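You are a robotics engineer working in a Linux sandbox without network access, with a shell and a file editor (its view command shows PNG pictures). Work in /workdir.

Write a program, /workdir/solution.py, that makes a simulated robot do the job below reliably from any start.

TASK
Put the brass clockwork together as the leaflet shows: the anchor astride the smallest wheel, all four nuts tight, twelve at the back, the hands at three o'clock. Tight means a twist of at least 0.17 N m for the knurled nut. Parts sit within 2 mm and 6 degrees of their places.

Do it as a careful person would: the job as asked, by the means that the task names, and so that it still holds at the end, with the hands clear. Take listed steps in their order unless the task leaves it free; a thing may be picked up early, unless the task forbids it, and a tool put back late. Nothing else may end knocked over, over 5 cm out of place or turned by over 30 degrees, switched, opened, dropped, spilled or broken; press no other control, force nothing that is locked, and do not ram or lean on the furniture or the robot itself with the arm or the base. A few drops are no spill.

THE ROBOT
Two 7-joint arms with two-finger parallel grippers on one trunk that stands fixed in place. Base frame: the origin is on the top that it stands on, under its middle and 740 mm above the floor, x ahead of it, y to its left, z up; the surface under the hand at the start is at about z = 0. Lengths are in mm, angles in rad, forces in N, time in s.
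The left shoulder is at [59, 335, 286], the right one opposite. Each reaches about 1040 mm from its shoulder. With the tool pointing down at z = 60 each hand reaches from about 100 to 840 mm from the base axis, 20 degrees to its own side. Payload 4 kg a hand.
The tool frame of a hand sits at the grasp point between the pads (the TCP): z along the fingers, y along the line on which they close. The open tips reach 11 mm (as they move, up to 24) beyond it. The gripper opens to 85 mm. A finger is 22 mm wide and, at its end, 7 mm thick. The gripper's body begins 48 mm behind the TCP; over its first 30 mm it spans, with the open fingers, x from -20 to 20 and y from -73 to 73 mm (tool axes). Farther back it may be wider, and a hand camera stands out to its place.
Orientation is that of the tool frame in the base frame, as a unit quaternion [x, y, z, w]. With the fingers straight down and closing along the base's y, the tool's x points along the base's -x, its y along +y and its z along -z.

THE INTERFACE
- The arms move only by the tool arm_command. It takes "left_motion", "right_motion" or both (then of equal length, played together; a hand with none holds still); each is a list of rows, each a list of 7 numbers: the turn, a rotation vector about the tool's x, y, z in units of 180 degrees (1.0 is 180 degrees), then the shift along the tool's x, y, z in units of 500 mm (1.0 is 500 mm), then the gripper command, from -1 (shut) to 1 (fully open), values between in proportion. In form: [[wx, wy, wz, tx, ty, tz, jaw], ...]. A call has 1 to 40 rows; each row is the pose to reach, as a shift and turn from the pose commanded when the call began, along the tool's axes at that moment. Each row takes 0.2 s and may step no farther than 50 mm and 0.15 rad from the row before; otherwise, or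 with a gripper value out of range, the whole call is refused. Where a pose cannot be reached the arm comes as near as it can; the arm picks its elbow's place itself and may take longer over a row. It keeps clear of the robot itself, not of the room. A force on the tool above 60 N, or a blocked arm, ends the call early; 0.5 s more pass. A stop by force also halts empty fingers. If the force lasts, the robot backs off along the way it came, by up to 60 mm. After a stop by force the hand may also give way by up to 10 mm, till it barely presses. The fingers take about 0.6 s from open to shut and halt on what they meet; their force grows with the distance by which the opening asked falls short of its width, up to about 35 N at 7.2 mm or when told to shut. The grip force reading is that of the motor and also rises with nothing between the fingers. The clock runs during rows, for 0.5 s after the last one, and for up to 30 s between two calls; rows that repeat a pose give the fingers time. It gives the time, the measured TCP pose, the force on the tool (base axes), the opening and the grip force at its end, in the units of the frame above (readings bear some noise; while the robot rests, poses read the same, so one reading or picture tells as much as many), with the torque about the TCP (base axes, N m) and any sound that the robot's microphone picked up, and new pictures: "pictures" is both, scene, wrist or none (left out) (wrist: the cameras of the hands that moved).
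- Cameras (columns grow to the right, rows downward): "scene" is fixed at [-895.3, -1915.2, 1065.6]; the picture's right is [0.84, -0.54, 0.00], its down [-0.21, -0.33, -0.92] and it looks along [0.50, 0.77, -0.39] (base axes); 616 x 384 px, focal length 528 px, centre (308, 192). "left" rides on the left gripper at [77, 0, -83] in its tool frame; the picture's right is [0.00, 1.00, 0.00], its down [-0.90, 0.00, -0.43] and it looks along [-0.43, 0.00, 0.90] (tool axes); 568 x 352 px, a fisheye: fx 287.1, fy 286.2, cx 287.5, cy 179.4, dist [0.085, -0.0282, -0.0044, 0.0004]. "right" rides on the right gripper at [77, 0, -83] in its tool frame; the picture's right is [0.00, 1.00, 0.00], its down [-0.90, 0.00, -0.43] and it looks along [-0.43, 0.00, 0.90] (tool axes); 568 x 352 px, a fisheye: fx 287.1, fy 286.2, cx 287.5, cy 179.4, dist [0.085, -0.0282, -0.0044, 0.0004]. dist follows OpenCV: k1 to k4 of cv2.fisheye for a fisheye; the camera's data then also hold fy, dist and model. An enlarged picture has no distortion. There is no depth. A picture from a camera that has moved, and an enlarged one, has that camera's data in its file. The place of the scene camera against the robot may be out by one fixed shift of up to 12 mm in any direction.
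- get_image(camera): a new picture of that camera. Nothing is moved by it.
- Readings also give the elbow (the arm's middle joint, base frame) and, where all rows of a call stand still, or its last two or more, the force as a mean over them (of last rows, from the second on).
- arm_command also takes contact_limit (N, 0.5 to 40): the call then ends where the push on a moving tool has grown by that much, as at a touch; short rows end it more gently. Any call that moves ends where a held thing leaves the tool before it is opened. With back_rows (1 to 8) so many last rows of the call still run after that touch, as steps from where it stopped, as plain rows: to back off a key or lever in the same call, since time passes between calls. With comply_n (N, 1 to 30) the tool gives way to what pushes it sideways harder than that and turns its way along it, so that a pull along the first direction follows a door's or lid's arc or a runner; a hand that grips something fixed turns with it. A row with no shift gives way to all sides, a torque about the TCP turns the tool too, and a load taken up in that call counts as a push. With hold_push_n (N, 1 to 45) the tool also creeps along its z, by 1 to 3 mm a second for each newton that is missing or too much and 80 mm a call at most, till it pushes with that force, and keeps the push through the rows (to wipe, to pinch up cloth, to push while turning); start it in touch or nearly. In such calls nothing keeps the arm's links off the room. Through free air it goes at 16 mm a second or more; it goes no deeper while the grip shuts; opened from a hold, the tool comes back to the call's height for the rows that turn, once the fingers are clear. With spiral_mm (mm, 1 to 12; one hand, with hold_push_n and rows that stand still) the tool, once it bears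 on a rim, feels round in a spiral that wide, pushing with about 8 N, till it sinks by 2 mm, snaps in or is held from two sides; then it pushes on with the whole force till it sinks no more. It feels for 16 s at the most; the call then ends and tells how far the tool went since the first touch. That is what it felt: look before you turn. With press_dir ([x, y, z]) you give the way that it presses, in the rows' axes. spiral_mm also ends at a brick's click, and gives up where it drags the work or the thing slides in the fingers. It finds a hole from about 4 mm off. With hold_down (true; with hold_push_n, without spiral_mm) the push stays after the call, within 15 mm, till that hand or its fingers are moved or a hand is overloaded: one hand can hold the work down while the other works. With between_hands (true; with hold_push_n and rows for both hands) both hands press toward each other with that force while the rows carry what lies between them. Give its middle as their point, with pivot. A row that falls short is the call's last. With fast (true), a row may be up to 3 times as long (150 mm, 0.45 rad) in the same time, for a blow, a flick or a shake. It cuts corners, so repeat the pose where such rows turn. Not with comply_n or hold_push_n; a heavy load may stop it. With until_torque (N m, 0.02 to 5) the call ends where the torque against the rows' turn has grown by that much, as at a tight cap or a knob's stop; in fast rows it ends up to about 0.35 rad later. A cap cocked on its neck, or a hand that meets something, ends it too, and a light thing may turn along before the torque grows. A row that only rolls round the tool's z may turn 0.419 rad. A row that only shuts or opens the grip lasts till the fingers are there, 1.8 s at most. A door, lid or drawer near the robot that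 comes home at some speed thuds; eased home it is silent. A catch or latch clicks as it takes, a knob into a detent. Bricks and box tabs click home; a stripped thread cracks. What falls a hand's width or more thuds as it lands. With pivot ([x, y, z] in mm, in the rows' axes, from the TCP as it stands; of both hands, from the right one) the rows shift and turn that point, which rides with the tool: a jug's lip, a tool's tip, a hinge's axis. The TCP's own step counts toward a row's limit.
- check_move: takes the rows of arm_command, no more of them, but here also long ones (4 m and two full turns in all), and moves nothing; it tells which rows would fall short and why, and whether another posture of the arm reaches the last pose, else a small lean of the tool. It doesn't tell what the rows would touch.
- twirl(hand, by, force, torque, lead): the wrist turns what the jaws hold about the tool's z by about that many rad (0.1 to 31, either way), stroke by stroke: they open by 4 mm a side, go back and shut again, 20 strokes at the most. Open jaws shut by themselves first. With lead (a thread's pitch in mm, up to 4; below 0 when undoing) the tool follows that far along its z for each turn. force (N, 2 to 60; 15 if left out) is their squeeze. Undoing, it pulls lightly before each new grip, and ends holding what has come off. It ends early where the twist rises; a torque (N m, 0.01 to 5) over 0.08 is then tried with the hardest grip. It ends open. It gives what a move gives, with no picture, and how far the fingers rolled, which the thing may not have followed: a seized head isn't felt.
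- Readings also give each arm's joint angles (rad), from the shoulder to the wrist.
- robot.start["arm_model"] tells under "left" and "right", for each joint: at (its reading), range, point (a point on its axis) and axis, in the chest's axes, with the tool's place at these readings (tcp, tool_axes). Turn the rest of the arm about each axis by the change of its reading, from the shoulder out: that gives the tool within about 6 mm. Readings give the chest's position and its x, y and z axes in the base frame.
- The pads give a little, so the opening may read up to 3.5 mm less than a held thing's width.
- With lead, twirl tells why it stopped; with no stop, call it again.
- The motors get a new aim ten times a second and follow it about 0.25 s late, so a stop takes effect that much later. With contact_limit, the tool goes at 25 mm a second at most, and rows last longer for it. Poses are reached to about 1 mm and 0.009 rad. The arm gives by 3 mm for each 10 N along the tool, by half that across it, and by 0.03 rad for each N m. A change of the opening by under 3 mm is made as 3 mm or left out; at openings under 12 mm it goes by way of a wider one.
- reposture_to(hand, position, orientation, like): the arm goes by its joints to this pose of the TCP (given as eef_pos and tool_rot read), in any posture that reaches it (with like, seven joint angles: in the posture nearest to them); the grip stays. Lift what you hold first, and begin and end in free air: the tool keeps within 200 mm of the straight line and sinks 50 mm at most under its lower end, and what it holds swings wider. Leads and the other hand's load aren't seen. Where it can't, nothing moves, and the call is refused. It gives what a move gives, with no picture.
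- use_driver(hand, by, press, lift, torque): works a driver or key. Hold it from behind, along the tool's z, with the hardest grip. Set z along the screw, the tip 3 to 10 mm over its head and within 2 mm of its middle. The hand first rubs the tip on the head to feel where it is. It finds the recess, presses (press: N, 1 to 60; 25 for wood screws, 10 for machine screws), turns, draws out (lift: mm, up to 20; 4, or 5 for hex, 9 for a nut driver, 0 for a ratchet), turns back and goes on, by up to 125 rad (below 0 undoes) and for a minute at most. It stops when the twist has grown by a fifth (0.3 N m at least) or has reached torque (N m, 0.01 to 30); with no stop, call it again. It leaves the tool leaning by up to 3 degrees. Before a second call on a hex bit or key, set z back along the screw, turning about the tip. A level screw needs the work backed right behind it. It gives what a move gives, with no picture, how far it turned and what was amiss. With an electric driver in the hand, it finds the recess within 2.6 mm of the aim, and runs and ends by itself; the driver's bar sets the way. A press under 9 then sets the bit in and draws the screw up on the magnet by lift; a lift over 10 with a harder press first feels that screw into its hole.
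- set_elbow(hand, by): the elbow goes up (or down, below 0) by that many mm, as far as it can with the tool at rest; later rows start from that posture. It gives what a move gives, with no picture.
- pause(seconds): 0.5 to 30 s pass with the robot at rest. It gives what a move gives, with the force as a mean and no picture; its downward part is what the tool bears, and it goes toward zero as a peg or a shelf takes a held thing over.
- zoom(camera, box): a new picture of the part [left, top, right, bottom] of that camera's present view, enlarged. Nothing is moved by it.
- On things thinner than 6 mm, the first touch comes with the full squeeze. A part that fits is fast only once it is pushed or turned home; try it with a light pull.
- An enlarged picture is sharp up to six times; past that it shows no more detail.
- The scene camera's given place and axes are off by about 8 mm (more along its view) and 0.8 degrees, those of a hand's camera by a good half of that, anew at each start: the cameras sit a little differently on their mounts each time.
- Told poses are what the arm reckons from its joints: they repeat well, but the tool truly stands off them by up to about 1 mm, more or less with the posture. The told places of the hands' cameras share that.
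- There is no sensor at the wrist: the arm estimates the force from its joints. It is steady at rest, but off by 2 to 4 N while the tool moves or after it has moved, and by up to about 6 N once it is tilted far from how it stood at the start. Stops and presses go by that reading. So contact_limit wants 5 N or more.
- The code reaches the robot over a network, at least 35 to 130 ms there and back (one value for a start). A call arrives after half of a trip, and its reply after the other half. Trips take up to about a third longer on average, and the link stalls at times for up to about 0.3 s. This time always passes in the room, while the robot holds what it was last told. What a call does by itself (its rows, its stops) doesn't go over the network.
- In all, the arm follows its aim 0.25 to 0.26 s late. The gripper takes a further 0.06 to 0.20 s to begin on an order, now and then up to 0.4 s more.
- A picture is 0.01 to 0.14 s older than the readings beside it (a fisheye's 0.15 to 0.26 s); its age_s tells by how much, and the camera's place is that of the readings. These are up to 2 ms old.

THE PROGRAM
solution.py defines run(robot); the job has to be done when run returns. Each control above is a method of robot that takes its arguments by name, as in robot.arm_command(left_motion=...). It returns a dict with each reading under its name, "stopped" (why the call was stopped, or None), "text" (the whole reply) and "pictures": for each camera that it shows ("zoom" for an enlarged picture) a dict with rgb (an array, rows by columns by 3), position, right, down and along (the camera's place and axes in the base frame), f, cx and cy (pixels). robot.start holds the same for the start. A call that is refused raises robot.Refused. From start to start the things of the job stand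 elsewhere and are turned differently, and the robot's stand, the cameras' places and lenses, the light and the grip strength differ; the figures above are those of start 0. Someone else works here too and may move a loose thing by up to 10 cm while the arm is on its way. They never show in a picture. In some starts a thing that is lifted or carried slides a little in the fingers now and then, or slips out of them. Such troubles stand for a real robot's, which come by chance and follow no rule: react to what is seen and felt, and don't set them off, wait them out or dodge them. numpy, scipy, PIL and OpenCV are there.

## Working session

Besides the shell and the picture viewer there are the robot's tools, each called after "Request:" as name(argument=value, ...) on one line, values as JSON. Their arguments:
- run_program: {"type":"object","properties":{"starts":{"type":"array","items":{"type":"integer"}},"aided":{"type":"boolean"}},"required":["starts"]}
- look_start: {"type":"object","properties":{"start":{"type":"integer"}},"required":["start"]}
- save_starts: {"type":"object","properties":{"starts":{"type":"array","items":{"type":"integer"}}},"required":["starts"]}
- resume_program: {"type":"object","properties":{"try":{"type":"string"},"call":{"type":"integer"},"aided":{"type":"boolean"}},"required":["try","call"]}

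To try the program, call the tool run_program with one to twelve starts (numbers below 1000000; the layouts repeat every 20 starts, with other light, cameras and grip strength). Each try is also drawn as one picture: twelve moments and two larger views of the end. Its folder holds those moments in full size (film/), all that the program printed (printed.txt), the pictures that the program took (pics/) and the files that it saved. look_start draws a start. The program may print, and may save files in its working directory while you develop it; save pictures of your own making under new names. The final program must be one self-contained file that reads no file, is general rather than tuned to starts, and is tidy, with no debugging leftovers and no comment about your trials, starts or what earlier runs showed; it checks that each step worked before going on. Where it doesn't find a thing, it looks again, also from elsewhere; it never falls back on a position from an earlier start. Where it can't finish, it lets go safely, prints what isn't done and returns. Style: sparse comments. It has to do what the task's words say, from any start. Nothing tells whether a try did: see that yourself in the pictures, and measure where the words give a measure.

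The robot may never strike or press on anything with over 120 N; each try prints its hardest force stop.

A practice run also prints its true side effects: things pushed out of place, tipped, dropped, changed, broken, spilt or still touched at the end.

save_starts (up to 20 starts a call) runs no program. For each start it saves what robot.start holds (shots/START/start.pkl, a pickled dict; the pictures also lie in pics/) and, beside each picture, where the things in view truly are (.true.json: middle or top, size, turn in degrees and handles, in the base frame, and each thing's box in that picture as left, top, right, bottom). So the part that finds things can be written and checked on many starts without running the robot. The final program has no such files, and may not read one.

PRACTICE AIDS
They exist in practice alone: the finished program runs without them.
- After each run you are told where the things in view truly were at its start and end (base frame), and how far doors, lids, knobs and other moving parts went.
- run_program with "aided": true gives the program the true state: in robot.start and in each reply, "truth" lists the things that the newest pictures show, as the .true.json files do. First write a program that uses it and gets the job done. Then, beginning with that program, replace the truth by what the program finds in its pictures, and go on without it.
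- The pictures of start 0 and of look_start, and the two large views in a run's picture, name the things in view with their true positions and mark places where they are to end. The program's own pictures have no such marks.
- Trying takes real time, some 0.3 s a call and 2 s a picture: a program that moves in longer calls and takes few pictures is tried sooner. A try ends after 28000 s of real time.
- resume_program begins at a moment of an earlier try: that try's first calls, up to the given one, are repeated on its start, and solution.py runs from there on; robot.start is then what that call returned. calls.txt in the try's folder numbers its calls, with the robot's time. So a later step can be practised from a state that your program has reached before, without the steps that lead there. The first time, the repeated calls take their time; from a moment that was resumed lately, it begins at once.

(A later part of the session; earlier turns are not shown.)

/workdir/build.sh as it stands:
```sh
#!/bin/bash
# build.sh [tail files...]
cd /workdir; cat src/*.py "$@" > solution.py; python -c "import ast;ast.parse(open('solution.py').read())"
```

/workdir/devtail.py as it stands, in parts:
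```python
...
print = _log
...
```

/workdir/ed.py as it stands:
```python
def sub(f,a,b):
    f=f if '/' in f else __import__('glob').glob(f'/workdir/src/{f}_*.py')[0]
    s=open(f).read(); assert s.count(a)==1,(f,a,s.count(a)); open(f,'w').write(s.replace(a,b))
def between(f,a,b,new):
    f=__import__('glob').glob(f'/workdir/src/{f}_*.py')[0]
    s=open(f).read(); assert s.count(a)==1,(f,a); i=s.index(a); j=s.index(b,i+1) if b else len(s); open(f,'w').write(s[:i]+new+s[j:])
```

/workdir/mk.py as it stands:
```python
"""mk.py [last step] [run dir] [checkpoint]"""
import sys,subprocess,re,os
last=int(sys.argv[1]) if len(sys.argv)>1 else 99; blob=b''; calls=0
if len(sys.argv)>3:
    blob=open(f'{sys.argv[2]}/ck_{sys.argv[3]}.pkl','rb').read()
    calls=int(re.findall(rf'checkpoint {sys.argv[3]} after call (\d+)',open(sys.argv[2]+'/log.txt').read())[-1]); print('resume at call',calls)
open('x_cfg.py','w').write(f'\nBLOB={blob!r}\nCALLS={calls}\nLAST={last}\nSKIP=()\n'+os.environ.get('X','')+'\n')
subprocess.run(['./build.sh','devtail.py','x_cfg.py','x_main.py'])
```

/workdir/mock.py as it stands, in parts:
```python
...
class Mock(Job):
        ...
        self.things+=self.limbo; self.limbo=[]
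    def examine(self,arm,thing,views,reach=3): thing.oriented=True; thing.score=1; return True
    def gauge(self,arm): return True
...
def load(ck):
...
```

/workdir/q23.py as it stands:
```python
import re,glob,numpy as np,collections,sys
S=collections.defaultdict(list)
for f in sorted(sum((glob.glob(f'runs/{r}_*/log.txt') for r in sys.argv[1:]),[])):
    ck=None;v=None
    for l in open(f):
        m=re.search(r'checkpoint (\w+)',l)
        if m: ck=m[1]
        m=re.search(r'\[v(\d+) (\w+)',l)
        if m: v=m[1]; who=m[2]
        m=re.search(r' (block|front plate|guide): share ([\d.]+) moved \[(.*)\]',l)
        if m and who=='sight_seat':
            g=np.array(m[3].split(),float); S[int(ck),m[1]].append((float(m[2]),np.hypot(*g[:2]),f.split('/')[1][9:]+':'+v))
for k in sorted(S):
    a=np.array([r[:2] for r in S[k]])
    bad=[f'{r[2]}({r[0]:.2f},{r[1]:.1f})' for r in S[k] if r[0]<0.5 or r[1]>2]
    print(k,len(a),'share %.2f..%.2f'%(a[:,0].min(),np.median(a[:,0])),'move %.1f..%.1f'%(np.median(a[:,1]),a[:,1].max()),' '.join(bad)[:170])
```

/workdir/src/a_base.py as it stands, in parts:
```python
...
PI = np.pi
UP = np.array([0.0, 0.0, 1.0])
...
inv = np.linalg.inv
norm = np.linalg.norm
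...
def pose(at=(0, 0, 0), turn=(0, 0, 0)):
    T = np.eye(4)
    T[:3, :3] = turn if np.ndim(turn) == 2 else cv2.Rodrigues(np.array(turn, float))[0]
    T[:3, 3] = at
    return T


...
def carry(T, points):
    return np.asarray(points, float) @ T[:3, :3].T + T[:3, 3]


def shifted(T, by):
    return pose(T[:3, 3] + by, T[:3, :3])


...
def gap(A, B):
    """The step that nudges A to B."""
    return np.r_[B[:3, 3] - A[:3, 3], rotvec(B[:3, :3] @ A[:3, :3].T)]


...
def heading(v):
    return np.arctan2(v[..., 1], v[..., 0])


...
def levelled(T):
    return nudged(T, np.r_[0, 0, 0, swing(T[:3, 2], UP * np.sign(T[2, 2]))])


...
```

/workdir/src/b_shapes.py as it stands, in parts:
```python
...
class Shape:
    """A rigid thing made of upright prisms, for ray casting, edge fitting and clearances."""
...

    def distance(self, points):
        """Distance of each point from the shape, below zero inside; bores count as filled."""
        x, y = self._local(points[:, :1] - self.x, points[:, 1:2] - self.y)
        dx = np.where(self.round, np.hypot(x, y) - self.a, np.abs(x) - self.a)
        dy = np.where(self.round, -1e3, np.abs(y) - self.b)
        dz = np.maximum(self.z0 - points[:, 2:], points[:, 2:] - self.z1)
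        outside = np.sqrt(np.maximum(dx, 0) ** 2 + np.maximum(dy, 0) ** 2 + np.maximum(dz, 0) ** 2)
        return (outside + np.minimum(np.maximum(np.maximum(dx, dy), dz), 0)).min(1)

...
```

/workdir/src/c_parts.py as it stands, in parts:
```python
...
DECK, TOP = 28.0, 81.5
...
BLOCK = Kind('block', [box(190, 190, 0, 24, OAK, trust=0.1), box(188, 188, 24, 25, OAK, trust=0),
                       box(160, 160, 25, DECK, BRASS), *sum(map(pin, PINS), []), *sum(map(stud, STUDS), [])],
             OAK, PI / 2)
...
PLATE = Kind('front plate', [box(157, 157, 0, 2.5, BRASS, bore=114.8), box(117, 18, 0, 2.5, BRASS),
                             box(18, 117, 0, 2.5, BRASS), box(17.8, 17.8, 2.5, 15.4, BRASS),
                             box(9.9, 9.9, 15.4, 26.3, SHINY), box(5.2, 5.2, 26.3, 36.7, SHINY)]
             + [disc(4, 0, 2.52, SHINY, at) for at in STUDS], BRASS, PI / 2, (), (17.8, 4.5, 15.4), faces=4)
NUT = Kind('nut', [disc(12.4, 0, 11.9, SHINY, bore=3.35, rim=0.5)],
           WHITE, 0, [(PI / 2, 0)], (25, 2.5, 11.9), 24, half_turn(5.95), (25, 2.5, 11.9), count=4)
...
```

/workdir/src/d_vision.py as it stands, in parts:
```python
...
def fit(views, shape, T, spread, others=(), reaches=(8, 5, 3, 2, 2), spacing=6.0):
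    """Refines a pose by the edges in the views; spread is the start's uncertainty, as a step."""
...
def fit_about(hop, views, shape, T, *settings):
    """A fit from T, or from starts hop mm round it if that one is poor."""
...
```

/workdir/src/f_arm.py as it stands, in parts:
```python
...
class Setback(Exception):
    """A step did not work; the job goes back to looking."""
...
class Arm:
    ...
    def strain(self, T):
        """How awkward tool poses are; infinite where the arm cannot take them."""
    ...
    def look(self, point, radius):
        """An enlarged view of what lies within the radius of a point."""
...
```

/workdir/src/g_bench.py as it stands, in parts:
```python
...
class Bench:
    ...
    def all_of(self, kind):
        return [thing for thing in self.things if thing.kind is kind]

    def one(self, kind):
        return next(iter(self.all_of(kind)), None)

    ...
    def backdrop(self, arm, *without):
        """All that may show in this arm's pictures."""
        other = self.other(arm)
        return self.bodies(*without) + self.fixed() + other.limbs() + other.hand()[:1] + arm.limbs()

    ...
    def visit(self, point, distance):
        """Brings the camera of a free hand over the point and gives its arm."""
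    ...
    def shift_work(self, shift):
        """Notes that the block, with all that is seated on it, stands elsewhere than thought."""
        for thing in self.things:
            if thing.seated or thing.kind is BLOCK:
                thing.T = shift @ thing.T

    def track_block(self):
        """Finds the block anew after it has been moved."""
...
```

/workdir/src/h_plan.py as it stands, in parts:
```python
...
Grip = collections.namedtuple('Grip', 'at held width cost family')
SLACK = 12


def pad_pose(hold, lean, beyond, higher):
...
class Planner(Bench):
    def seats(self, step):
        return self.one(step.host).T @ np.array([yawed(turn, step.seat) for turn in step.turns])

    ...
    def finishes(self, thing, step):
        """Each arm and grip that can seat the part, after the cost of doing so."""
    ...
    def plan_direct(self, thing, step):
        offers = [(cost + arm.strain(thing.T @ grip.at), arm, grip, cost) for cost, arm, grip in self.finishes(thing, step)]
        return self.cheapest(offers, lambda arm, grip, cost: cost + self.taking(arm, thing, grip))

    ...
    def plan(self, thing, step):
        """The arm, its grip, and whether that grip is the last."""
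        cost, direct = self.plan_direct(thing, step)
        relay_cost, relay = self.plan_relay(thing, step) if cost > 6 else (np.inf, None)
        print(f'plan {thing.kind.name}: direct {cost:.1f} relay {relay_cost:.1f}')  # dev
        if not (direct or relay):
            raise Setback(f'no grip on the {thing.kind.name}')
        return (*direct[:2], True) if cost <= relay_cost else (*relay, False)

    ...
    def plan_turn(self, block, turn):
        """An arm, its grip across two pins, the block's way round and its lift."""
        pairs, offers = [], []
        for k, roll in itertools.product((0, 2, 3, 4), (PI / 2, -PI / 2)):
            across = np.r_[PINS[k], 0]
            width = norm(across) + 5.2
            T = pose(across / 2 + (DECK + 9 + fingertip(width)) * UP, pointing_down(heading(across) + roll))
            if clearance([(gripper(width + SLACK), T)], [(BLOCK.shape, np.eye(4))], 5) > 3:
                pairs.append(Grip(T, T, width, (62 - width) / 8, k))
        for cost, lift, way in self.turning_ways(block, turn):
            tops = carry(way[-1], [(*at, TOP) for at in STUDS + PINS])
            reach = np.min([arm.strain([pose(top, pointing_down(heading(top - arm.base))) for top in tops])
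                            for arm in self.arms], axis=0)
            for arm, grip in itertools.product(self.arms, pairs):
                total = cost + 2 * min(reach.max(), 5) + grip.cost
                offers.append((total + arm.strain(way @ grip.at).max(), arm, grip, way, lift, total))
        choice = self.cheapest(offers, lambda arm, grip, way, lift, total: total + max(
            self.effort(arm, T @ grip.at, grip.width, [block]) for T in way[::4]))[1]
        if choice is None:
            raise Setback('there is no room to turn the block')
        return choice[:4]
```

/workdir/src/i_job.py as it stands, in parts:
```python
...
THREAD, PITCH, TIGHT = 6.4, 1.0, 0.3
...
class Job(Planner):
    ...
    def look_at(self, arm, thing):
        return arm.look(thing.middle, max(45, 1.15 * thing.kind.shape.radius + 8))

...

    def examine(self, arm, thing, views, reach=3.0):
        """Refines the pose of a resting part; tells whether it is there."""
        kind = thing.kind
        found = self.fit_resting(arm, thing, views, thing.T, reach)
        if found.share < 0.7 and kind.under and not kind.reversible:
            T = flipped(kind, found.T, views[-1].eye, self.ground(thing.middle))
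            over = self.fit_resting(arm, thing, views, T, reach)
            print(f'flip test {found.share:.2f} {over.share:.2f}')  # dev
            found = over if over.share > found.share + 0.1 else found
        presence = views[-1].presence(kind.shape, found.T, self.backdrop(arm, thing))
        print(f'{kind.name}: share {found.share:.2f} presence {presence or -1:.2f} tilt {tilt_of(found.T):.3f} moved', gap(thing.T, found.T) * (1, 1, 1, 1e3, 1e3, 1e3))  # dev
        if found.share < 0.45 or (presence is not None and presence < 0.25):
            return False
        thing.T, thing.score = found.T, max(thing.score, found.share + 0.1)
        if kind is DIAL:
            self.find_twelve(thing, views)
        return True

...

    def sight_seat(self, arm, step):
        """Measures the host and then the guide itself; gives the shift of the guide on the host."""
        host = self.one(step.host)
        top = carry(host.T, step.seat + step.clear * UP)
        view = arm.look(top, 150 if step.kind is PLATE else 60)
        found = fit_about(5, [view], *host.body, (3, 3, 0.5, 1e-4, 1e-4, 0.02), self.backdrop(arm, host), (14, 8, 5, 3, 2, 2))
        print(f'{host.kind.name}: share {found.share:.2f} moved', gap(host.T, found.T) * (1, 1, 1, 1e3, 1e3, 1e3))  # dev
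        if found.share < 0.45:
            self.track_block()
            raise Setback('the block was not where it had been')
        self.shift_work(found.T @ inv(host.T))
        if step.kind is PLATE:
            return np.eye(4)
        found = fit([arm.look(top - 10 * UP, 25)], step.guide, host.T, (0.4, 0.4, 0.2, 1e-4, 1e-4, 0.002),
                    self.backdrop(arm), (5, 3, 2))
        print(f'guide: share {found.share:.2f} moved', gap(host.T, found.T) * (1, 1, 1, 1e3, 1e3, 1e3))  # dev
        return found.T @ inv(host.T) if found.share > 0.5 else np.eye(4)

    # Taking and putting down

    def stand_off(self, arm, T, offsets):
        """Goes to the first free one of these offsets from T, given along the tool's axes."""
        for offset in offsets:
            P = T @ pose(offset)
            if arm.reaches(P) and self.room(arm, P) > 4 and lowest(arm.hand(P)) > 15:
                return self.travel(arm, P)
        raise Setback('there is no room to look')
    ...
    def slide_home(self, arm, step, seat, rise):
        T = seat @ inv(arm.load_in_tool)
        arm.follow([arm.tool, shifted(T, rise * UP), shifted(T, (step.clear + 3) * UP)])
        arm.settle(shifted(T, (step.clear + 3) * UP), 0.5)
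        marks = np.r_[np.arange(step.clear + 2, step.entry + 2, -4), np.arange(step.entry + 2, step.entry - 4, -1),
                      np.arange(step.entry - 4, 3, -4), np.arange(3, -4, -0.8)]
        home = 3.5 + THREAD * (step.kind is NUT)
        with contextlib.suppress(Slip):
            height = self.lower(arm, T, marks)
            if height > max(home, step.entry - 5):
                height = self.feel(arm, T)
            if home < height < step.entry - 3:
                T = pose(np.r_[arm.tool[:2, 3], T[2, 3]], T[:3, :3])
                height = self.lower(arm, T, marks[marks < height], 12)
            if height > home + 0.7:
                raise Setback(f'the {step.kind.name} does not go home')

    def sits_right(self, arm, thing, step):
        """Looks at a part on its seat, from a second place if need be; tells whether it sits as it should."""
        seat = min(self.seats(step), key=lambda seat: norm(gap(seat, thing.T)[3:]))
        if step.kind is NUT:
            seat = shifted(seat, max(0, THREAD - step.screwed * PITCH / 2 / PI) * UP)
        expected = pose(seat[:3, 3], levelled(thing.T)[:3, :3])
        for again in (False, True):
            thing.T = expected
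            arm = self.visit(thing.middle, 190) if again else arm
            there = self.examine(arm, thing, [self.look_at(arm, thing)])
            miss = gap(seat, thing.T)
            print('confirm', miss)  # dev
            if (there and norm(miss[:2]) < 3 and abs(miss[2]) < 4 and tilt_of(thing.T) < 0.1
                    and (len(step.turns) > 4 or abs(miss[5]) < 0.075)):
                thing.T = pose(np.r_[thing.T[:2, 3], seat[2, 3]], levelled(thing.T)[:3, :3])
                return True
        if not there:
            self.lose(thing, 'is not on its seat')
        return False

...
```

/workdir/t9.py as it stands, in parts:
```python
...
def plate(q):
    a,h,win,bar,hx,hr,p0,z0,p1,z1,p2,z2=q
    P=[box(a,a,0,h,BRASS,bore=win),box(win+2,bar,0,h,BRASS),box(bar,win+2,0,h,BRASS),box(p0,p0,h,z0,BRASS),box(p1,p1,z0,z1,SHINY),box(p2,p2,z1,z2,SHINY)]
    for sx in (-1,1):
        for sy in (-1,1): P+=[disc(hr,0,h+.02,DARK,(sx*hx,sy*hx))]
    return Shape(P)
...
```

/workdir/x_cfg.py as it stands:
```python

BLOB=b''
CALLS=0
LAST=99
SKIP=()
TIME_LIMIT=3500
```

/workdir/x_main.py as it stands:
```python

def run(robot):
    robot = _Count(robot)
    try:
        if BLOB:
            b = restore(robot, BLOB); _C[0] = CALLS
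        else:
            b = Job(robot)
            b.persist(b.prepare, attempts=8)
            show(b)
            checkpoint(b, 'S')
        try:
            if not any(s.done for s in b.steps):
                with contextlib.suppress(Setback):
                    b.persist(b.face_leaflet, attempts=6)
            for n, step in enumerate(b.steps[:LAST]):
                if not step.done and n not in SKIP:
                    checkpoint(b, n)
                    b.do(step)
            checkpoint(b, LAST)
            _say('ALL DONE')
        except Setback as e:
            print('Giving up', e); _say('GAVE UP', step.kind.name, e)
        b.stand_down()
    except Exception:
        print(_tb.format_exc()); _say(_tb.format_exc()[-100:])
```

```bash
cd /workdir; sed -n '/checkpoint S/,/checkpoint 0/p' runs/032_start136/log.txt | grep -v '\[v' | cut -c1-420 | head -14; echo; sed -n '/checkpoint S/,/checkpoint 0/p' runs/027_start116/log.txt | grep -v '\[v' | cut -c1-200 | head -12; sed -n '/checkpoint 10/,$p' runs/032_start136/log.txt | grep -v '\[v' | cut -c1-120 | head -24
```

```text
 174.4   204 == checkpoint S after call 55
 193.1   218 block: share 0.89 moved [-0.86  0.75 -0.38 -3.24  0.93 -2.34]
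 193.1   230 turn: left pins 4 lift 22 [64.95 37.5 ] [64.95 37.5   0.    0.    0.    1.72]
 214.3   248 block: share 0.87 moved [ 0.12  0.82  1.27 -2.38  3.67  1.03]
 222.4   254 gripped 61.4 34.9 [2.1, -3.8, 1.9] [-0.43  0.33 -0.26  0.01  0.   -0.  ]
 223.8   256    !! left the arm fell short | from [ -1.3  681.33  56.4   -1.5   -0.    -0.01] to [ -1.3  681.33  78.4   -1.5    0.     0.  ] got [ -1.3  675.91  57.3   -1.5    0.     0.02] joints [1.302, 1.134, 0.019, 0.749, -0.017, 1.274, 1.51] elbow [166.0, -35.9, 462.9] model elbow [162. -38. 463.] time: 223.8 left_eef_pos: [241.8, -321.0, 57.3] left_tool_rot: [-0.171, 0.985, 0.008, 0.0] left_wrist_force: [0.5, 0.
 228.4   261 lowered True [ 1.3  -5.1  -0.4  -0.01 -0.   -0.  ] [0.6, 1.8, 0.2]
 231.6   263 Setback: the arm fell short
 240.7   271 block: share 0.88 moved [ 1.56 -6.3   0.53 -2.13 -1.44 -3.56]
 240.7   281 turn: left pins 4 lift 22 [64.95 37.5 ] [64.95 37.5   0.    0.    0.    1.72]
 259.2   296 block: share 0.86 moved [-0.07  0.91  0.55 -1.77  2.9   1.29]
 266.1   302 gripped 61.4 34.8 [-0.3, -1.9, 0.2] [ 0.4   0.56 -0.84  0.01  0.    0.  ]
 267.5   303    !! left the arm fell short | from [ -1.3  681.08  56.8   -1.5   -0.    -0.01] to [ -1.3  681.08  78.8   -1.5    0.     0.  ] got [ -1.3  675.54  57.2   -1.5    0.     0.01] joints [1.297, 1.127, -0.007, 0.764, 0.009, 1.258, 1.497] elbow [168.1, -34.0, 465.9] model elbow [162. -37. 466.] time: 267.5 left_eef_pos: [240.8, -320.9, 57.2] left_tool_rot: [-0.17, 0.985, 0.005, 0.0] left_wrist_force: [0.5, -1
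 272.1   309 lowered True [ 2.2  -4.8  -0.1  -0.01 -0.   -0.  ] [0.0, 0.7, -0.9]

 235.4   390 == checkpoint S after call 73
 248.1   403 block: share 0.92 moved [-0.04  1.47 -0.26  1.1   2.55  0.17]
 248.1   415 turn: left pins 4 lift 8 [15.   25.98] [15.   25.98  0.    0.    0.    1.72]
 269.6   436 block: share 0.89 moved [ 0.46 -0.2   1.12 -0.81  2.13  0.08]
 276.2   442 gripped 61.6 26.0 [2.7, -4.0, 0.7] [-0.11  0.6   0.09  0.01  0.    0.  ]
 285.1   455 lowered True [  1.4    0.1  -11.9   -0.01   0.01   0.01] [1.0, -1.2, -9.4]
 290.5   463 block: share 0.93 moved [ 0.4   0.17 -0.18  0.01  2.09 10.17]
 290.5   465 == checkpoint 0 after call 94
1138.9  1302 == checkpoint 10 after call 528
1138.9  1303 plan nut: direct inf relay 9.8
1147.7  1310 nut: share 0.82 presence 1.00 tilt 0.000 moved [ 0.63  0.16  1.22 -0.02  0.01  0.  ]
1149.8  1312 nut: share 0.75 presence 1.00 tilt 0.000 moved [-0.17 -0.42  0.17  0.    0.   -0.  ]
1149.8  1312 grip: right last False lean 0.15 tool 0.15
1155.1  1316 gripped 24.4 35.0 [-0.4, 0.5, 1.7] [-0.2   0.11 -0.06  0.    0.01  0.01]
1159.4  1322 nut in hand: share 0.73 0.73 moved [-0.22  0.76 -0.07  0.   -0.01 -0.  ]
1163.9  1327 lowered True [0.22 0.15 1.21 0.   0.   0.  ] [-0.7, -1.4, 2.1]
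1166.8  1329 plan nut: direct inf relay 10.2
1173.1  1336 nut: share 0.86 presence 1.00 tilt 0.000 moved [-0.3  -0.4   1.12 -0.02 -0.    0.  ]
1175.2  1338 nut: share 0.80 presence 1.00 tilt 0.000 moved [ 0.28  0.2   0.47 -0.   -0.    0.  ]
1175.2  1338 grip: right last False lean 0.00 tool 0.00
1180.7  1342 gripped 23.3 34.9 [1.3, -1.3, 1.3] [-0.8  -0.12 -0.34  0.   -0.    0.  ]
1187.1  1352 nut in hand: share 0.71 0.71 moved [-0.59  0.98 -0.05  0.01 -0.    0.  ]
1191.5  1358 lowered True [ 0.03 -0.41  1.56 -0.    0.   -0.  ] [-0.3, 0.4, 2.2]
1194.5  1361 plan nut: direct inf relay 9.7
1199.2  1366 nut: share 0.74 presence 1.00 tilt 0.000 moved [ 0.06 -0.35  1.12 -0.02  0.02  0.  ]
1201.3  1369 nut: share 0.72 presence 0.99 tilt 0.000 moved [-0.13 -0.69  1.36 -0.   -0.   -0.  ]
1201.3  1369 grip: right last False lean 0.15 tool 0.15
1207.0  1373 gripped 24.4 34.3 [0.7, -1.0, 1.7] [ 0.17  0.5  -0.47  0.   -0.    0.  ]
1211.1  1379 nut in hand: share 0.71 0.71 moved [ 0.44  0.85  0.13 -0.    0.02  0.  ]
1215.4  1384 lowered True [ 0.14  0.06  2.11  0.   -0.   -0.  ] [-2.0, 1.0, 1.8]
1218.5  1387 plan nut: direct inf relay 9.5
1222.5  1392 nut: share 0.81 presence 1.00 tilt 0.000 moved [ 0.03  0.27 -0.68 -0.37  0.62  0.  ]
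```

```bash
cd /workdir; grep '!!' runs/032_start136/log.txt | cut -c60-330; sed -n '60,80p' runs/032_start136/calls.txt | cut -c1-260
```

```text
81.33  56.4   -1.5   -0.    -0.01] to [ -1.3  681.33  78.4   -1.5    0.     0.  ] got [ -1.3  675.91  57.3   -1.5    0.     0.02] joints [1.302, 1.134, 0.019, 0.749, -0.017, 1.274, 1.51] elbow [166.0, -35.9, 462.9] model elbow [162. -38. 463.] time: 223.8 left_eef_pos: [
81.08  56.8   -1.5   -0.    -0.01] to [ -1.3  681.08  78.8   -1.5    0.     0.  ] got [ -1.3  675.54  57.2   -1.5    0.     0.01] joints [1.297, 1.127, -0.007, 0.764, 0.009, 1.258, 1.497] elbow [168.1, -34.0, 465.9] model elbow [162. -37. 466.] time: 267.5 left_eef_pos: 
80.66  56.3   -1.5   -0.     0.  ] to [ -1.3  680.66  78.3   -1.5    0.     0.  ] got [ -1.3  674.63  57.3   -1.5    0.01   0.02] joints [1.297, 1.136, -0.007, 0.747, 0.012, 1.279, 1.499] elbow [167.9, -35.9, 463.1] model elbow [162. -38. 463.] time: 312.3 left_eef_pos: 
80.03  56.3   -1.51  -0.01  -0.  ] to [ -1.3  680.03  78.3   -1.51   0.     0.  ] got [ -1.3  674.89  57.1   -1.52  -0.     0.02] joints [1.292, 1.134, -0.016, 0.75, 0.016, 1.274, 1.51] elbow [170.0, -35.0, 463.9] model elbow [163. -38. 463.] time: 356.7 left_eef_pos: [2
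69.87  58.3    0.94   0.    -0.  ] to [ -1.32 669.87  80.3    0.95   0.     0.  ] got [ -1.32 664.44  59.8    0.94  -0.     0.02] joints [1.318, 1.096, 0.0, 0.827, -0.002, 1.234, -0.942] elbow [158.8, -30.9, 478.0] model elbow [153. -33. 478.] time: 397.2 left_eef_pos: [
70.06  58.8    0.96   0.     0.  ] to [ -1.32 670.06  80.8    0.95   0.     0.  ] got [ -1.32 664.97  60.6    0.95  -0.01   0.02] joints [1.316, 1.098, 0.002, 0.82, -0.007, 1.241, -0.939] elbow [158.9, -31.0, 477.1] model elbow [154. -33. 478.] time: 440.3 left_eef_pos: 
60 190.2 s reposture_to
61 193.1 s reposture_to
62 193.1 s zoom
63 193.4 s zoom
64 202.6 s arm_command
65 205.6 s arm_command
66 210.8 s reposture_to
67 214.3 s reposture_to
68 214.4 s zoom
69 216.0 s arm_command
70 219.4 s arm_command
71 220.8 s arm_command
72 222.4 s arm_command
73 223.8 s arm_command
74 228.4 s arm_command
75 230.0 s arm_command
76 231.6 s arm_command
77 235.6 s reposture_to
78 240.7 s reposture_to
79 240.8 s zoom
80 241.2 s zoom
```

```bash
cd /workdir; for f in runs/02[3-7]*/log.txt runs/032*/log.txt; do grep -A12 ' turn: ' $f | grep -E 'turn:|lowered|!!' | head -2 | cut -c14-95 | tr -s ' ' | paste -sd' ' | sed "s#^#$(echo $f | cut -c6-18) #" | grep turn; done | cut -c1-190 | tail -32; python - <<'E'
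import pickle,numpy as np
np.set_printoptions(precision=2,suppress=True,linewidth=200)
import glob
for f in sorted(glob.glob('/workdir/runs/032_start136/v0[23]*.pkl'))[:12]:
    d=pickle.load(open(f,'rb')); print(f[-8:],d['who'],d['readings']['time'],d['readings']['right_eef_pos'],d['readings']['right_elbow'])
E
```

```text
023_start62/l turn: right pins 4 lift 20 [ 0. 0. 0. -0. -0. -3.09] lowered True [-0.33 -0.17 1.52 -0. 0.01 -0.01] [1.1, -0.4, -13.8]
023_start66/l turn: left pins 4 lift 11 [ 0. 0. 0. -0. -0. -3.1] lowered True [ 0.11 0.09 1.54 0.01 0. -0. ] [0.5, -0.8, -7.4]
023_start67/l turn: right pins 3 lift 11 [0. 0. 0. 0. 0. 0.76] lowered True [ 0.18 -0.45 0.43 0.01 0. 0. ] [1.3, 1.4, -9.6]
023_start68/l turn: right pins 4 lift 20 [0. 0. 0. 0. 0. 3.05] lowered True [ 0.16 -0.62 2.42 -0.01 0.01 -0. ] [-0.3, -1.0, -9.2]
023_start71/l turn: right pins 3 lift 40 [0. 0. 0. 0. 0. 1.65] turn: right pins 3 lift 40 [0. 0. 0. 0. 0. 1.52]
023_start74/l turn: right pins 3 lift 11 [0. 0. 0. 0. 0. 1.7] lowered True [-0.34 -1.05 16.13 -0. -0. 0. ] [1.7, -0.9, -9.3]
023_start76/l turn: left pins 4 lift 11 [14.14 14.14 0. 0. 0. 1.71]  !! left the arm fell short | from [ -1.3 681.29 55.6 -1.5 -0. 0. ] t
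024_start87/l turn: right pins 4 lift 8 [0. 0.] [0. 0. 0. 0. 0. 0.76] lowered True [ 0.5 0.2 -11.3 0. 0. 0.01] [-1.0, -0.4, -12.6]
024_start91/l turn: right pins 4 lift 22 [0. 0.] [0. 0. 0. 0. 0. 1.64] lowered True [ 0. -0.2 -21.2 -0. 0. 0. ] [0.5, -1.6, -12.1]
024_start92/l turn: left pins 4 lift 8 [0. 0.] [0. 0. 0. 0. 0. 1.08] lowered True [ -0.1 0. -11. 0.01 0.01 0.01] [0.2, 0.9, -11.2]
024_start96/l turn: left pins 4 lift 8 [15. 25.98] [15. 25.98 0. 0. 0. 1.72] lowered False [ 1. -0.3 -14.7 -0. 0. 0. ] [2.1, 1.0, -7.9]
027_start102/ turn: right pins 4 lift 8 [-15. -25.98] [-15. -25.98 0. -0. -0. -3. lowered True [-0.2 0.6 -2.3 -0. 0.01 -0. ] [-0.2, -0.5, -11.5]
027_start106/ turn: left pins 4 lift 8 [0. 0.] [ 0. 0. 0. -0. -0. -3.12] lowered True [ 0.1 -0.1 -6.7 0.01 0. 0. ] [1.0, -0.7, -9.2]
027_start107/ turn: right pins 4 lift 8 [ -7.5 -12.99] [ -7.5 -12.99 0. 0. 0. 0. lowered True [ 0.2 0.3 -11.3 0. 0.01 0. ] [-1.5, 0.3, -8.2]
027_start108/ turn: right pins 4 lift 8 [-25.98 -15. ] [0. 0. 0. 0. 0. 3.06] lowered True [-0.4 0.6 -7.6 -0.01 0.01 0. ] [1.3, 0.0, -10.0]
027_start114/ turn: right pins 4 lift 8 [-50. 0.] [-40. 0. 0. 0. 0. 1.7] lowered True [ 0.6 0. -12.4 -0. 0. 0. ] [-0.3, -0.7, -13.1]
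027_start116/ turn: left pins 4 lift 8 [15. 25.98] [15. 25.98 0. 0. 0. 1.72] lowered True [ 1.4 0.1 -11.9 -0.01 0.01 0.01] [1.0, -1.2, -9.4]
032_start127/ turn: right pins 4 lift 66 [30. 0.] [30. 0. 0. 0. 0. 1.54] lowered True [ -0.1 -0.1 -65.5 -0. 0.01 0. ] [-0.5, -3.6, -7.3]
032_start131/ turn: right pins 4 lift 22 [0. 0.] [0. 0. 0. 0. 0. 1.64] lowered True [ 0.3 -0.8 -20.6 -0.01 0. -0. ] [-2.0, 0.7, -11.5]
032_start132/ turn: left pins 4 lift 8 [0. 0.] [0. 0. 0. 0. 0. 1.08] lowered True [ 0.3 0.1 -10.6 0.01 0.01 0. ] [0.7, -0.3, -9.4]
032_start136/ turn: left pins 4 lift 22 [64.95 37.5 ] [64.95 37.5 0. 0. 0. 1.72]  !! left the arm fell short | from [ -1.3 681.33 56.4 -1.5 -0. -0.01] t
v020.pkl survey 164.6 [452.6, -207.9, 338.4] [158.0, -308.0, 693.9]
v021.pkl survey 174.4 [131.9, 148.1, 338.7] [97.1, -163.8, 670.9]
v022.pkl sight_block 193.1 [299.0, -746.6, 319.8] [138.1, -480.0, 671.2]
v023.pkl face_leaflet 193.1 [299.0, -746.6, 319.8] [138.1, -480.0, 671.2]
v024.pkl sight_block 214.3 [358.1, -706.9, 320.2] [160.1, -466.9, 671.0]
v025.pkl sight_block 240.7 [22.1, -808.4, 319.4] [45.2, -498.0, 671.1]
v026.pkl face_leaflet 240.7 [22.1, -808.4, 319.4] [45.2, -498.0, 671.1]
v027.pkl sight_block 259.2 [359.6, -705.7, 319.9] [160.1, -466.1, 671.0]
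v028.pkl sight_block 284.4 [22.7, -808.4, 319.9] [45.1, -498.9, 670.9]
v029.pkl face_leaflet 284.4 [22.7, -808.4, 319.9] [45.1, -498.9, 670.9]
v030.pkl sight_block 304.1 [358.5, -706.0, 319.7] [162.0, -465.0, 671.0]
v031.pkl sight_block 328.9 [21.8, -808.4, 319.9] [45.2, -497.0, 671.9]
```

```bash
cd /workdir; python - <<'E'
from ed import *
sub('b','''    def distance(self, points):
        """Distance of each''','''    def placed(self, T):
        """The prisms as they stand in another frame, in which this shape has the level pose T."""
        prisms = self.prisms.copy()
        prisms[:, 1:3] = prisms[:, 1:3] @ T[:2, :2].T + T[:2, 3]
        prisms[:, 3] += heading(T[:3, 0])
        prisms[:, 7:9] += T[2, 3]
        return prisms

    def distance(self, points):
        """Distance of each''')
between('i','    def sight_seat(self, arm, step):','    # Taking and putting down','''    def sight_work(self, arm, view):
        """Measures the block by all that shows of it and of the plate on it."""
        block = self.one(BLOCK)
        work = [block] + [plate for plate in self.all_of(PLATE) if plate.seated]
        shape = Shape(np.vstack([thing.kind.shape.placed(inv(block.T) @ thing.T) for thing in work]))
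        found = fit_about(5, [view], shape, block.T, (3, 3, 0.5, 1e-4, 1e-4, 0.02), self.backdrop(arm, *work),
                          (14, 8, 5, 3, 2, 2))
        print(f'block: share {found.share:.2f} moved', gap(block.T, found.T) * (1, 1, 1, 1e3, 1e3, 1e3))  # dev
        if found.share < 0.45:
            self.track_block()
            raise Setback('the block was not where it had been')
        self.shift_work(found.T @ inv(block.T))

    def sight_seat(self, arm, step):
        """Measures the host and then the guide itself; gives the shift of the guide on the host."""
        host = self.one(step.host)
        top = carry(host.T, step.seat + step.clear * UP)
        self.sight_work(arm, arm.look(top, 150 if step.kind is PLATE else 60))
        if step.kind is PLATE:
            return np.eye(4)
        play, reaches = (1.2, (20, 12, 8, 5, 3, 2)) if step.kind is NUT else (0.4, (5, 3, 2))
        found = fit([arm.look(top - 10 * UP, 25)], step.guide, host.T, (play, play, 0.2, 1e-4, 1e-4, 0.002),
                    self.backdrop(arm), reaches)
        print(f'guide: share {found.share:.2f} moved', gap(host.T, found.T) * (1, 1, 1, 1e3, 1e3, 1e3))  # dev
        return found.T @ inv(host.T) if found.share > 0.4 else np.eye(4)

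''')
sub('i',"def examine(self, arm, thing, views, reach=3.0):","def examine(self, arm, thing, views, reach=3.0, either_way=True):")
sub('i',"if found.share < 0.7 and kind.under and not kind.reversible:","if found.share < 0.7 and either_way and kind.under and not kind.reversible:")
between('i','    def sits_right(self, arm, thing, step):','            miss = gap(seat, thing.T)','''    def sits_right(self, arm, thing, step):
        """Looks at a part on its seat, from a second place if need be; tells whether it sits as it should."""
        proud = max(0, THREAD - step.screwed * PITCH / 2 / PI) * (step.kind is NUT)
        left_at = levelled(thing.T)
        for again in (False, True):
            if again:
                arm = self.visit(left_at[:3, 3], 190 + TOP - step.seat[2] * (step.host is BLOCK))
                self.sight_work(arm, arm.look(left_at[:3, 3], 110))
            seat = shifted(min(self.seats(step), key=lambda seat: norm(gap(seat, left_at)[3:])), proud * UP)
            thing.T = pose(seat[:3, 3], left_at[:3, :3])
            there = self.examine(arm, thing, [self.look_at(arm, thing)], either_way=False)
''')
sub('i',"arm = self.visit(left_at[:3, 3], 190 + TOP - step.seat[2] * (step.host is BLOCK))\n                self.sight_work(arm, arm.look(left_at[:3, 3], 110))","arm = self.visit(middle, 190)\n                self.sight_work(arm, arm.look(middle, 110))")
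sub('i',"        left_at = levelled(thing.T)\n","        left_at, middle = levelled(thing.T), thing.middle\n")
sub('i',"home = 3.5 + THREAD * (step.kind is NUT)","home = THREAD + 2.7 if step.kind is NUT else 3.5")
sub('h','''            for arm, grip in itertools.product(self.arms, pairs):
                total = cost + 2 * min(reach.max(), 5) + grip.cost
                offers.append((total + arm.strain(way @ grip.at).max(), arm, grip, way, lift, total))
''','''            for arm, grip in itertools.product(self.arms, pairs):
                if lift == 8 or norm(way[:, :3, 3] - arm.base, axis=1).max() < LIFTING_REACH:
                    total = cost + 2 * min(reach.max(), 5) + grip.cost
                    offers.append((total + arm.strain(way @ grip.at).max(), arm, grip, way, lift, total))
''')
sub('h',"SLACK = 12\n","SLACK = 12\nLIFTING_REACH = 560  # farther out, an arm can do little more with the block than slide it\n")
sub('h','''        cost, direct = self.plan_direct(thing, step)
''','''        if not self.finishes(thing, step):
            raise Setback(f'the seat of the {thing.kind.name} is out of reach')
        cost, direct = self.plan_direct(thing, step)
''')
sub('./mock.py',"    def examine(self,arm,thing,views,reach=3):","    def sight_work(self,*a): pass\n    def examine(self,arm,thing,views,reach=3,either_way=0):")
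E
sed -n '/def sits_right/,/def assemble/p' src/i_job.py; mkdir -p cks/start136; cp runs/032_start136/ck_S.pkl cks/start136/; V=1 timeout 400 python mock.py cks/start136/ck_S.pkl | grep -E '##|turn|Setb|relay [0-9]'
```

```text
    def sits_right(self, arm, thing, step):
        """Looks at a part on its seat, from a second place if need be; tells whether it sits as it should."""
        proud = max(0, THREAD - step.screwed * PITCH / 2 / PI) * (step.kind is NUT)
        left_at, middle = levelled(thing.T), thing.middle
        for again in (False, True):
            if again:
                arm = self.visit(middle, 190)
                self.sight_work(arm, arm.look(middle, 110))
            seat = shifted(min(self.seats(step), key=lambda seat: norm(gap(seat, left_at)[3:])), proud * UP)
            thing.T = pose(seat[:3, 3], left_at[:3, :3])
            there = self.examine(arm, thing, [self.look_at(arm, thing)], either_way=False)
            miss = gap(seat, thing.T)
            print('confirm', miss)  # dev
            if (there and norm(miss[:2]) < 3 and abs(miss[2]) < 4 and tilt_of(thing.T) < 0.1
                    and (len(step.turns) > 4 or abs(miss[5]) < 0.075)):
                thing.T = pose(np.r_[thing.T[:2, 3], seat[2, 3]], levelled(thing.T)[:3, :3])
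                return True
        if not there:
            self.lose(thing, 'is not on its seat')
        return False

    def assemble(self, step):
## cks/start136/ck_S.pkl done cpu 51 sim 572 relays 0
     turn: left pins 4 lift 8 [15.   25.98] [15.   25.98  0.    0.   -0.    1.71]
     turn: left pins 4 lift 8 [51.96 30.  ] [51.96 30.    0.    0.    0.    0.  ]
```

```bash
cd /workdir; python - <<'E'
from ed import *
sub('i','''            if again:
                arm = self.visit(middle, 190)
                self.sight_work(arm, arm.look(middle, 110))
''','''            arm = self.visit(middle, 190) if again else arm
            if again and step.kind is not PLATE:
                self.sight_work(arm, arm.look(middle, 110))
''')
E
X="TIME_LIMIT=3500" python mk.py 99 runs/032_start136 S
```

```text
resume at call 55
```

Request:
resume_program(try="032_start136", call=55)

```text
start 136: the program ran to its end; ended at 1739 s after 512 calls; force stops 0; side effects: none; picture: runs/033_start136/film.png
truly, at the start (base frame, mm): movement block middle [235.0, -300.0, 46.0], turned 172.0 degrees; great wheel middle [345.0, -67.0, 33.0], turned -86.0 degrees; centre wheel middle [326.0, 110.0, 25.0], turned -175.0 degrees; third wheel middle [248.0, -53.0, 33.0], turned -174.0 degrees; escape wheel middle [103.0, -108.0, 25.0], turned 0.0 degrees; anchor middle [209.0, 69.0, 33.0], turned -55.0 degrees; pillar middle [89.0, -504.0, 26.0], turned -148.0 degrees; pillar middle [240.0, -529.0, 26.0], turned -161.0 degrees; pillar middle [324.0, -658.0, 26.0], turned -62.0 degrees; pillar middle [60.0, -614.0, 26.0], turned -11.0 degrees; front plate middle [460.0, -556.0, 26.0], turned 100.0 degrees; clock face middle [463.0, -277.0, 7.0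], turned -104.0 degrees; hour hand middle [486.0, -139.0, 5.0], turned -13.0 degrees; minute hand middle [469.0, -81.0, 5.0], turned -85.0 degrees; knurled nut middle [401.0, -423.0, 6.0], turned -56.0 degrees; knurled nut middle [278.0, -458.0, 6.0], turned -102.0 degrees
truly, at the end (base frame, mm): movement block middle [315.0, -246.0, 46.0], turned -89.0 degrees; great wheel middle [280.0, -218.0, 53.0], turned -104.0 degrees; centre wheel middle [316.0, -245.0, 53.0], turned 151.0 degrees; third wheel middle [335.0, -278.0, 53.0], turned -164.0 degrees; escape wheel middle [359.0, -254.0, 53.0], turned -14.0 degrees; anchor middle [363.0, -225.0, 53.0], turned -99.0 degrees; pillar middle [383.0, -310.0, 54.0], turned -128.0 degrees; pillar middle [248.0, -181.0, 54.0], turned 101.0 degrees; pillar middle [250.0, -313.0, 54.0], turned 64.0 degrees; front plate middle [316.0, -245.0, 97.0], turned 91.0 degrees; clock face middle [317.0, -245.0, 88.0], turned -89.0 degrees; hour hand middle [316.0, -260.0, 100.0], turned -178.0 degrees; minute hand middle [340.0, -244.0, 109.0], turned -89.0 degrees; knurled nut middle [382.0, -310.0, 88.0], turned -6.0 degrees; knurled nut middle [380.0, -178.0, 88.0], turned -35.0 degrees; knurled nut middle [250.0, -313.0, 88.0], turned 109.0 degrees
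ALL DONE
```

```bash
cd /workdir; ./lg 033 | head -18; ./sb 033; python q23.py 033 | tail -14 | cut -c1-90; X="TIME_LIMIT=3500" python mk.py 14 runs/032_start133 12
```

```text
 193.1   122 block: share 0.86 moved [-1.2   0.24 -0.22 -3.11  1.52 -2.34]
 193.1   132 turn: left pins 4 lift 8 [15.   25.98] [15.   25.98  0.    0.    0.    1.72]
 215.4   147 block: share 0.89 moved [ 0.43  1.28  1.21 -2.09  3.15  0.53]
 222.3   153 gripped 61.4 34.8 [0.3, -1.8, 1.7] [ 0.04  0.88 -0.05  0.   -0.   -0.  ]
 231.9   163 lowered False [  0.8   -0.4  -15.4   -0.01   0.01   0.  ] [1.5, 0.0, -8.4]
 238.4   168 block: share 0.88 moved [ 0.06 -0.59 -0.18 -4.24 -2.47  5.38]
 238.4   181 turn: left pins 4 lift 8 [51.96 30.  ] [51.96 30.    0.    0.    0.    0.  ]
 252.8   191 block: share 0.83 moved [-0.05  0.26  1.18 -4.03 -4.01  0.33]
 259.7   196 gripped 61.0 34.8 [-0.2, -0.8, 0.0] [-0.44  0.49  0.03  0.   -0.   -0.  ]
 267.2   204 lowered True [  0.6  -0.6 -12.9  -0.    0.    0. ] [0.6, -2.4, -11.2]
 282.4   216 block: share 0.88 moved [ 0.69 -1.48  0.13  0.7  -0.05 -2.16]
 282.4   217 == checkpoint 0 after call 95
 282.4   217 plan great wheel: direct 0.9 relay inf
 287.8   223 great wheel: share 0.84 presence 0.95 tilt 0.000 moved [0.38 0.07 1.81 0.14 7.09 0.5 ]
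 290.2   226 great wheel: share 0.80 presence 0.92 tilt 0.000 moved [ 0.12 -0.07  0.49 -0.   -0.01 -1.08]
 290.2   226 grip: right last True lean 0.15 tool 0.15
 296.6   231 gripped 10.4 35.1 [-0.1, 0.6, 0.3] [ 0.46 -0.29  0.06  0.    0.    0.  ]
 300.6   237 great wheel in hand: share 0.77 0.77 moved [ 0.7   1.07 -0.08 -0.34 -0.07 -2.54]
## 033_start136 1735.7  2646 
 [12] Setback: the nut is not where the fingers went
 [13] Setback: the block is not in sight
 [13] Setback: the block was not where it had been
(10, 'block') 1 share 0.73..0.73 move 1.0..1.0 
(10, 'guide') 1 share 0.81..0.81 move 0.3..0.3 
(11, 'block') 1 share 0.74..0.74 move 1.1..1.1 
(11, 'guide') 1 share 0.57..0.57 move 0.1..0.1 
(12, 'block') 1 share 0.88..0.88 move 1.2..1.2 
(12, 'guide') 1 share 0.83..0.83 move 0.3..0.3 
(13, 'block') 3 share 0.24..0.25 move 5.9..7.5 136:111(0.24,5.6) 136:116(0.25,5.9) 136:121
(13, 'guide') 1 share 0.73..0.73 move 0.5..0.5 
(14, 'block') 1 share 0.81..0.81 move 0.4..0.4 
(14, 'guide') 1 share 0.66..0.66 move 0.0..0.0 
(15, 'block') 1 share 0.87..0.87 move 0.5..0.5 
(15, 'guide') 1 share 0.68..0.68 move 0.1..0.1 
(16, 'block') 1 share 0.88..0.88 move 0.4..0.4 
(16, 'guide') 1 share 0.43..0.43 move 0.1..0.1 136:144(0.43,0.1)
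resume at call 407
```

Request:
resume_program(try="032_start133", call=407)

```text
start 133: the program ran to its end; ended at 1615 s after 69 calls; force stops 0; side effects: none; picture: runs/034_start133/film.png
truly, at the start (base frame, mm): movement block middle [311.0, 82.0, 46.0], turned -91.0 degrees; great wheel middle [403.0, 306.0, 33.0], turned -98.0 degrees; centre wheel middle [432.0, 484.0, 25.0], turned -115.0 degrees; third wheel middle [291.0, 298.0, 33.0], turned -34.0 degrees; escape wheel middle [152.0, 286.0, 25.0], turned -71.0 degrees; anchor middle [163.0, 423.0, 25.0], turned 95.0 degrees; pillar middle [148.0, 217.0, 26.0], turned 171.0 degrees; pillar middle [297.0, -120.0, 26.0], turned 170.0 degrees; pillar middle [106.0, -229.0, 26.0], turned 155.0 degrees; pillar middle [251.0, -182.0, 26.0], turned -177.0 degrees; front plate middle [446.0, -119.0, 27.0], turned -92.0 degrees; clock face middle [497.0, 111.0, 7.0], turned -80.0 degrees; hour hand middle [454.0, 219.0, 5.0], turned -53.0 degrees; minute hand middle [509.0, 374.0, 5.0], turned -117.0 degrees; knurled nut middle [171.0, -59.0, 6.0], turned -10.0 degrees; knurled nut middle [329.0, -73.0, 6.0], turned -8.0 degrees
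truly, at the end (base frame, mm): movement block middle [311.0, 83.0, 46.0], turned -91.0 degrees; great wheel middle [278.0, 112.0, 53.0], turned -167.0 degrees; centre wheel middle [310.0, 83.0, 53.0], turned -166.0 degrees; third wheel middle [330.0, 50.0, 53.0], turned -106.0 degrees; escape wheel middle [355.0, 73.0, 53.0], turned -31.0 degrees; anchor middle [360.0, 101.0, 53.0], turned -101.0 degrees; pillar middle [378.0, 147.0, 54.0], turned -113.0 degrees; pillar middle [376.0, 15.0, 54.0], turned -169.0 degrees; pillar middle [243.0, 18.0, 54.0], turned 110.0 degrees; pillar middle [246.0, 151.0, 54.0], turned -159.0 degrees; front plate middle [312.0, 82.0, 97.0], turned -91.0 degrees; clock face middle [497.0, 111.0, 7.0], turned -80.0 degrees; hour hand middle [454.0, 219.0, 5.0], turned -53.0 degrees; minute hand middle [509.0, 374.0, 5.0], turned -117.0 degrees; knurled nut middle [378.0, 148.0, 88.0], turned 27.0 degrees; knurled nut middle [376.0, 16.0, 88.0], turned -21.0 degrees
ALL DONE
```

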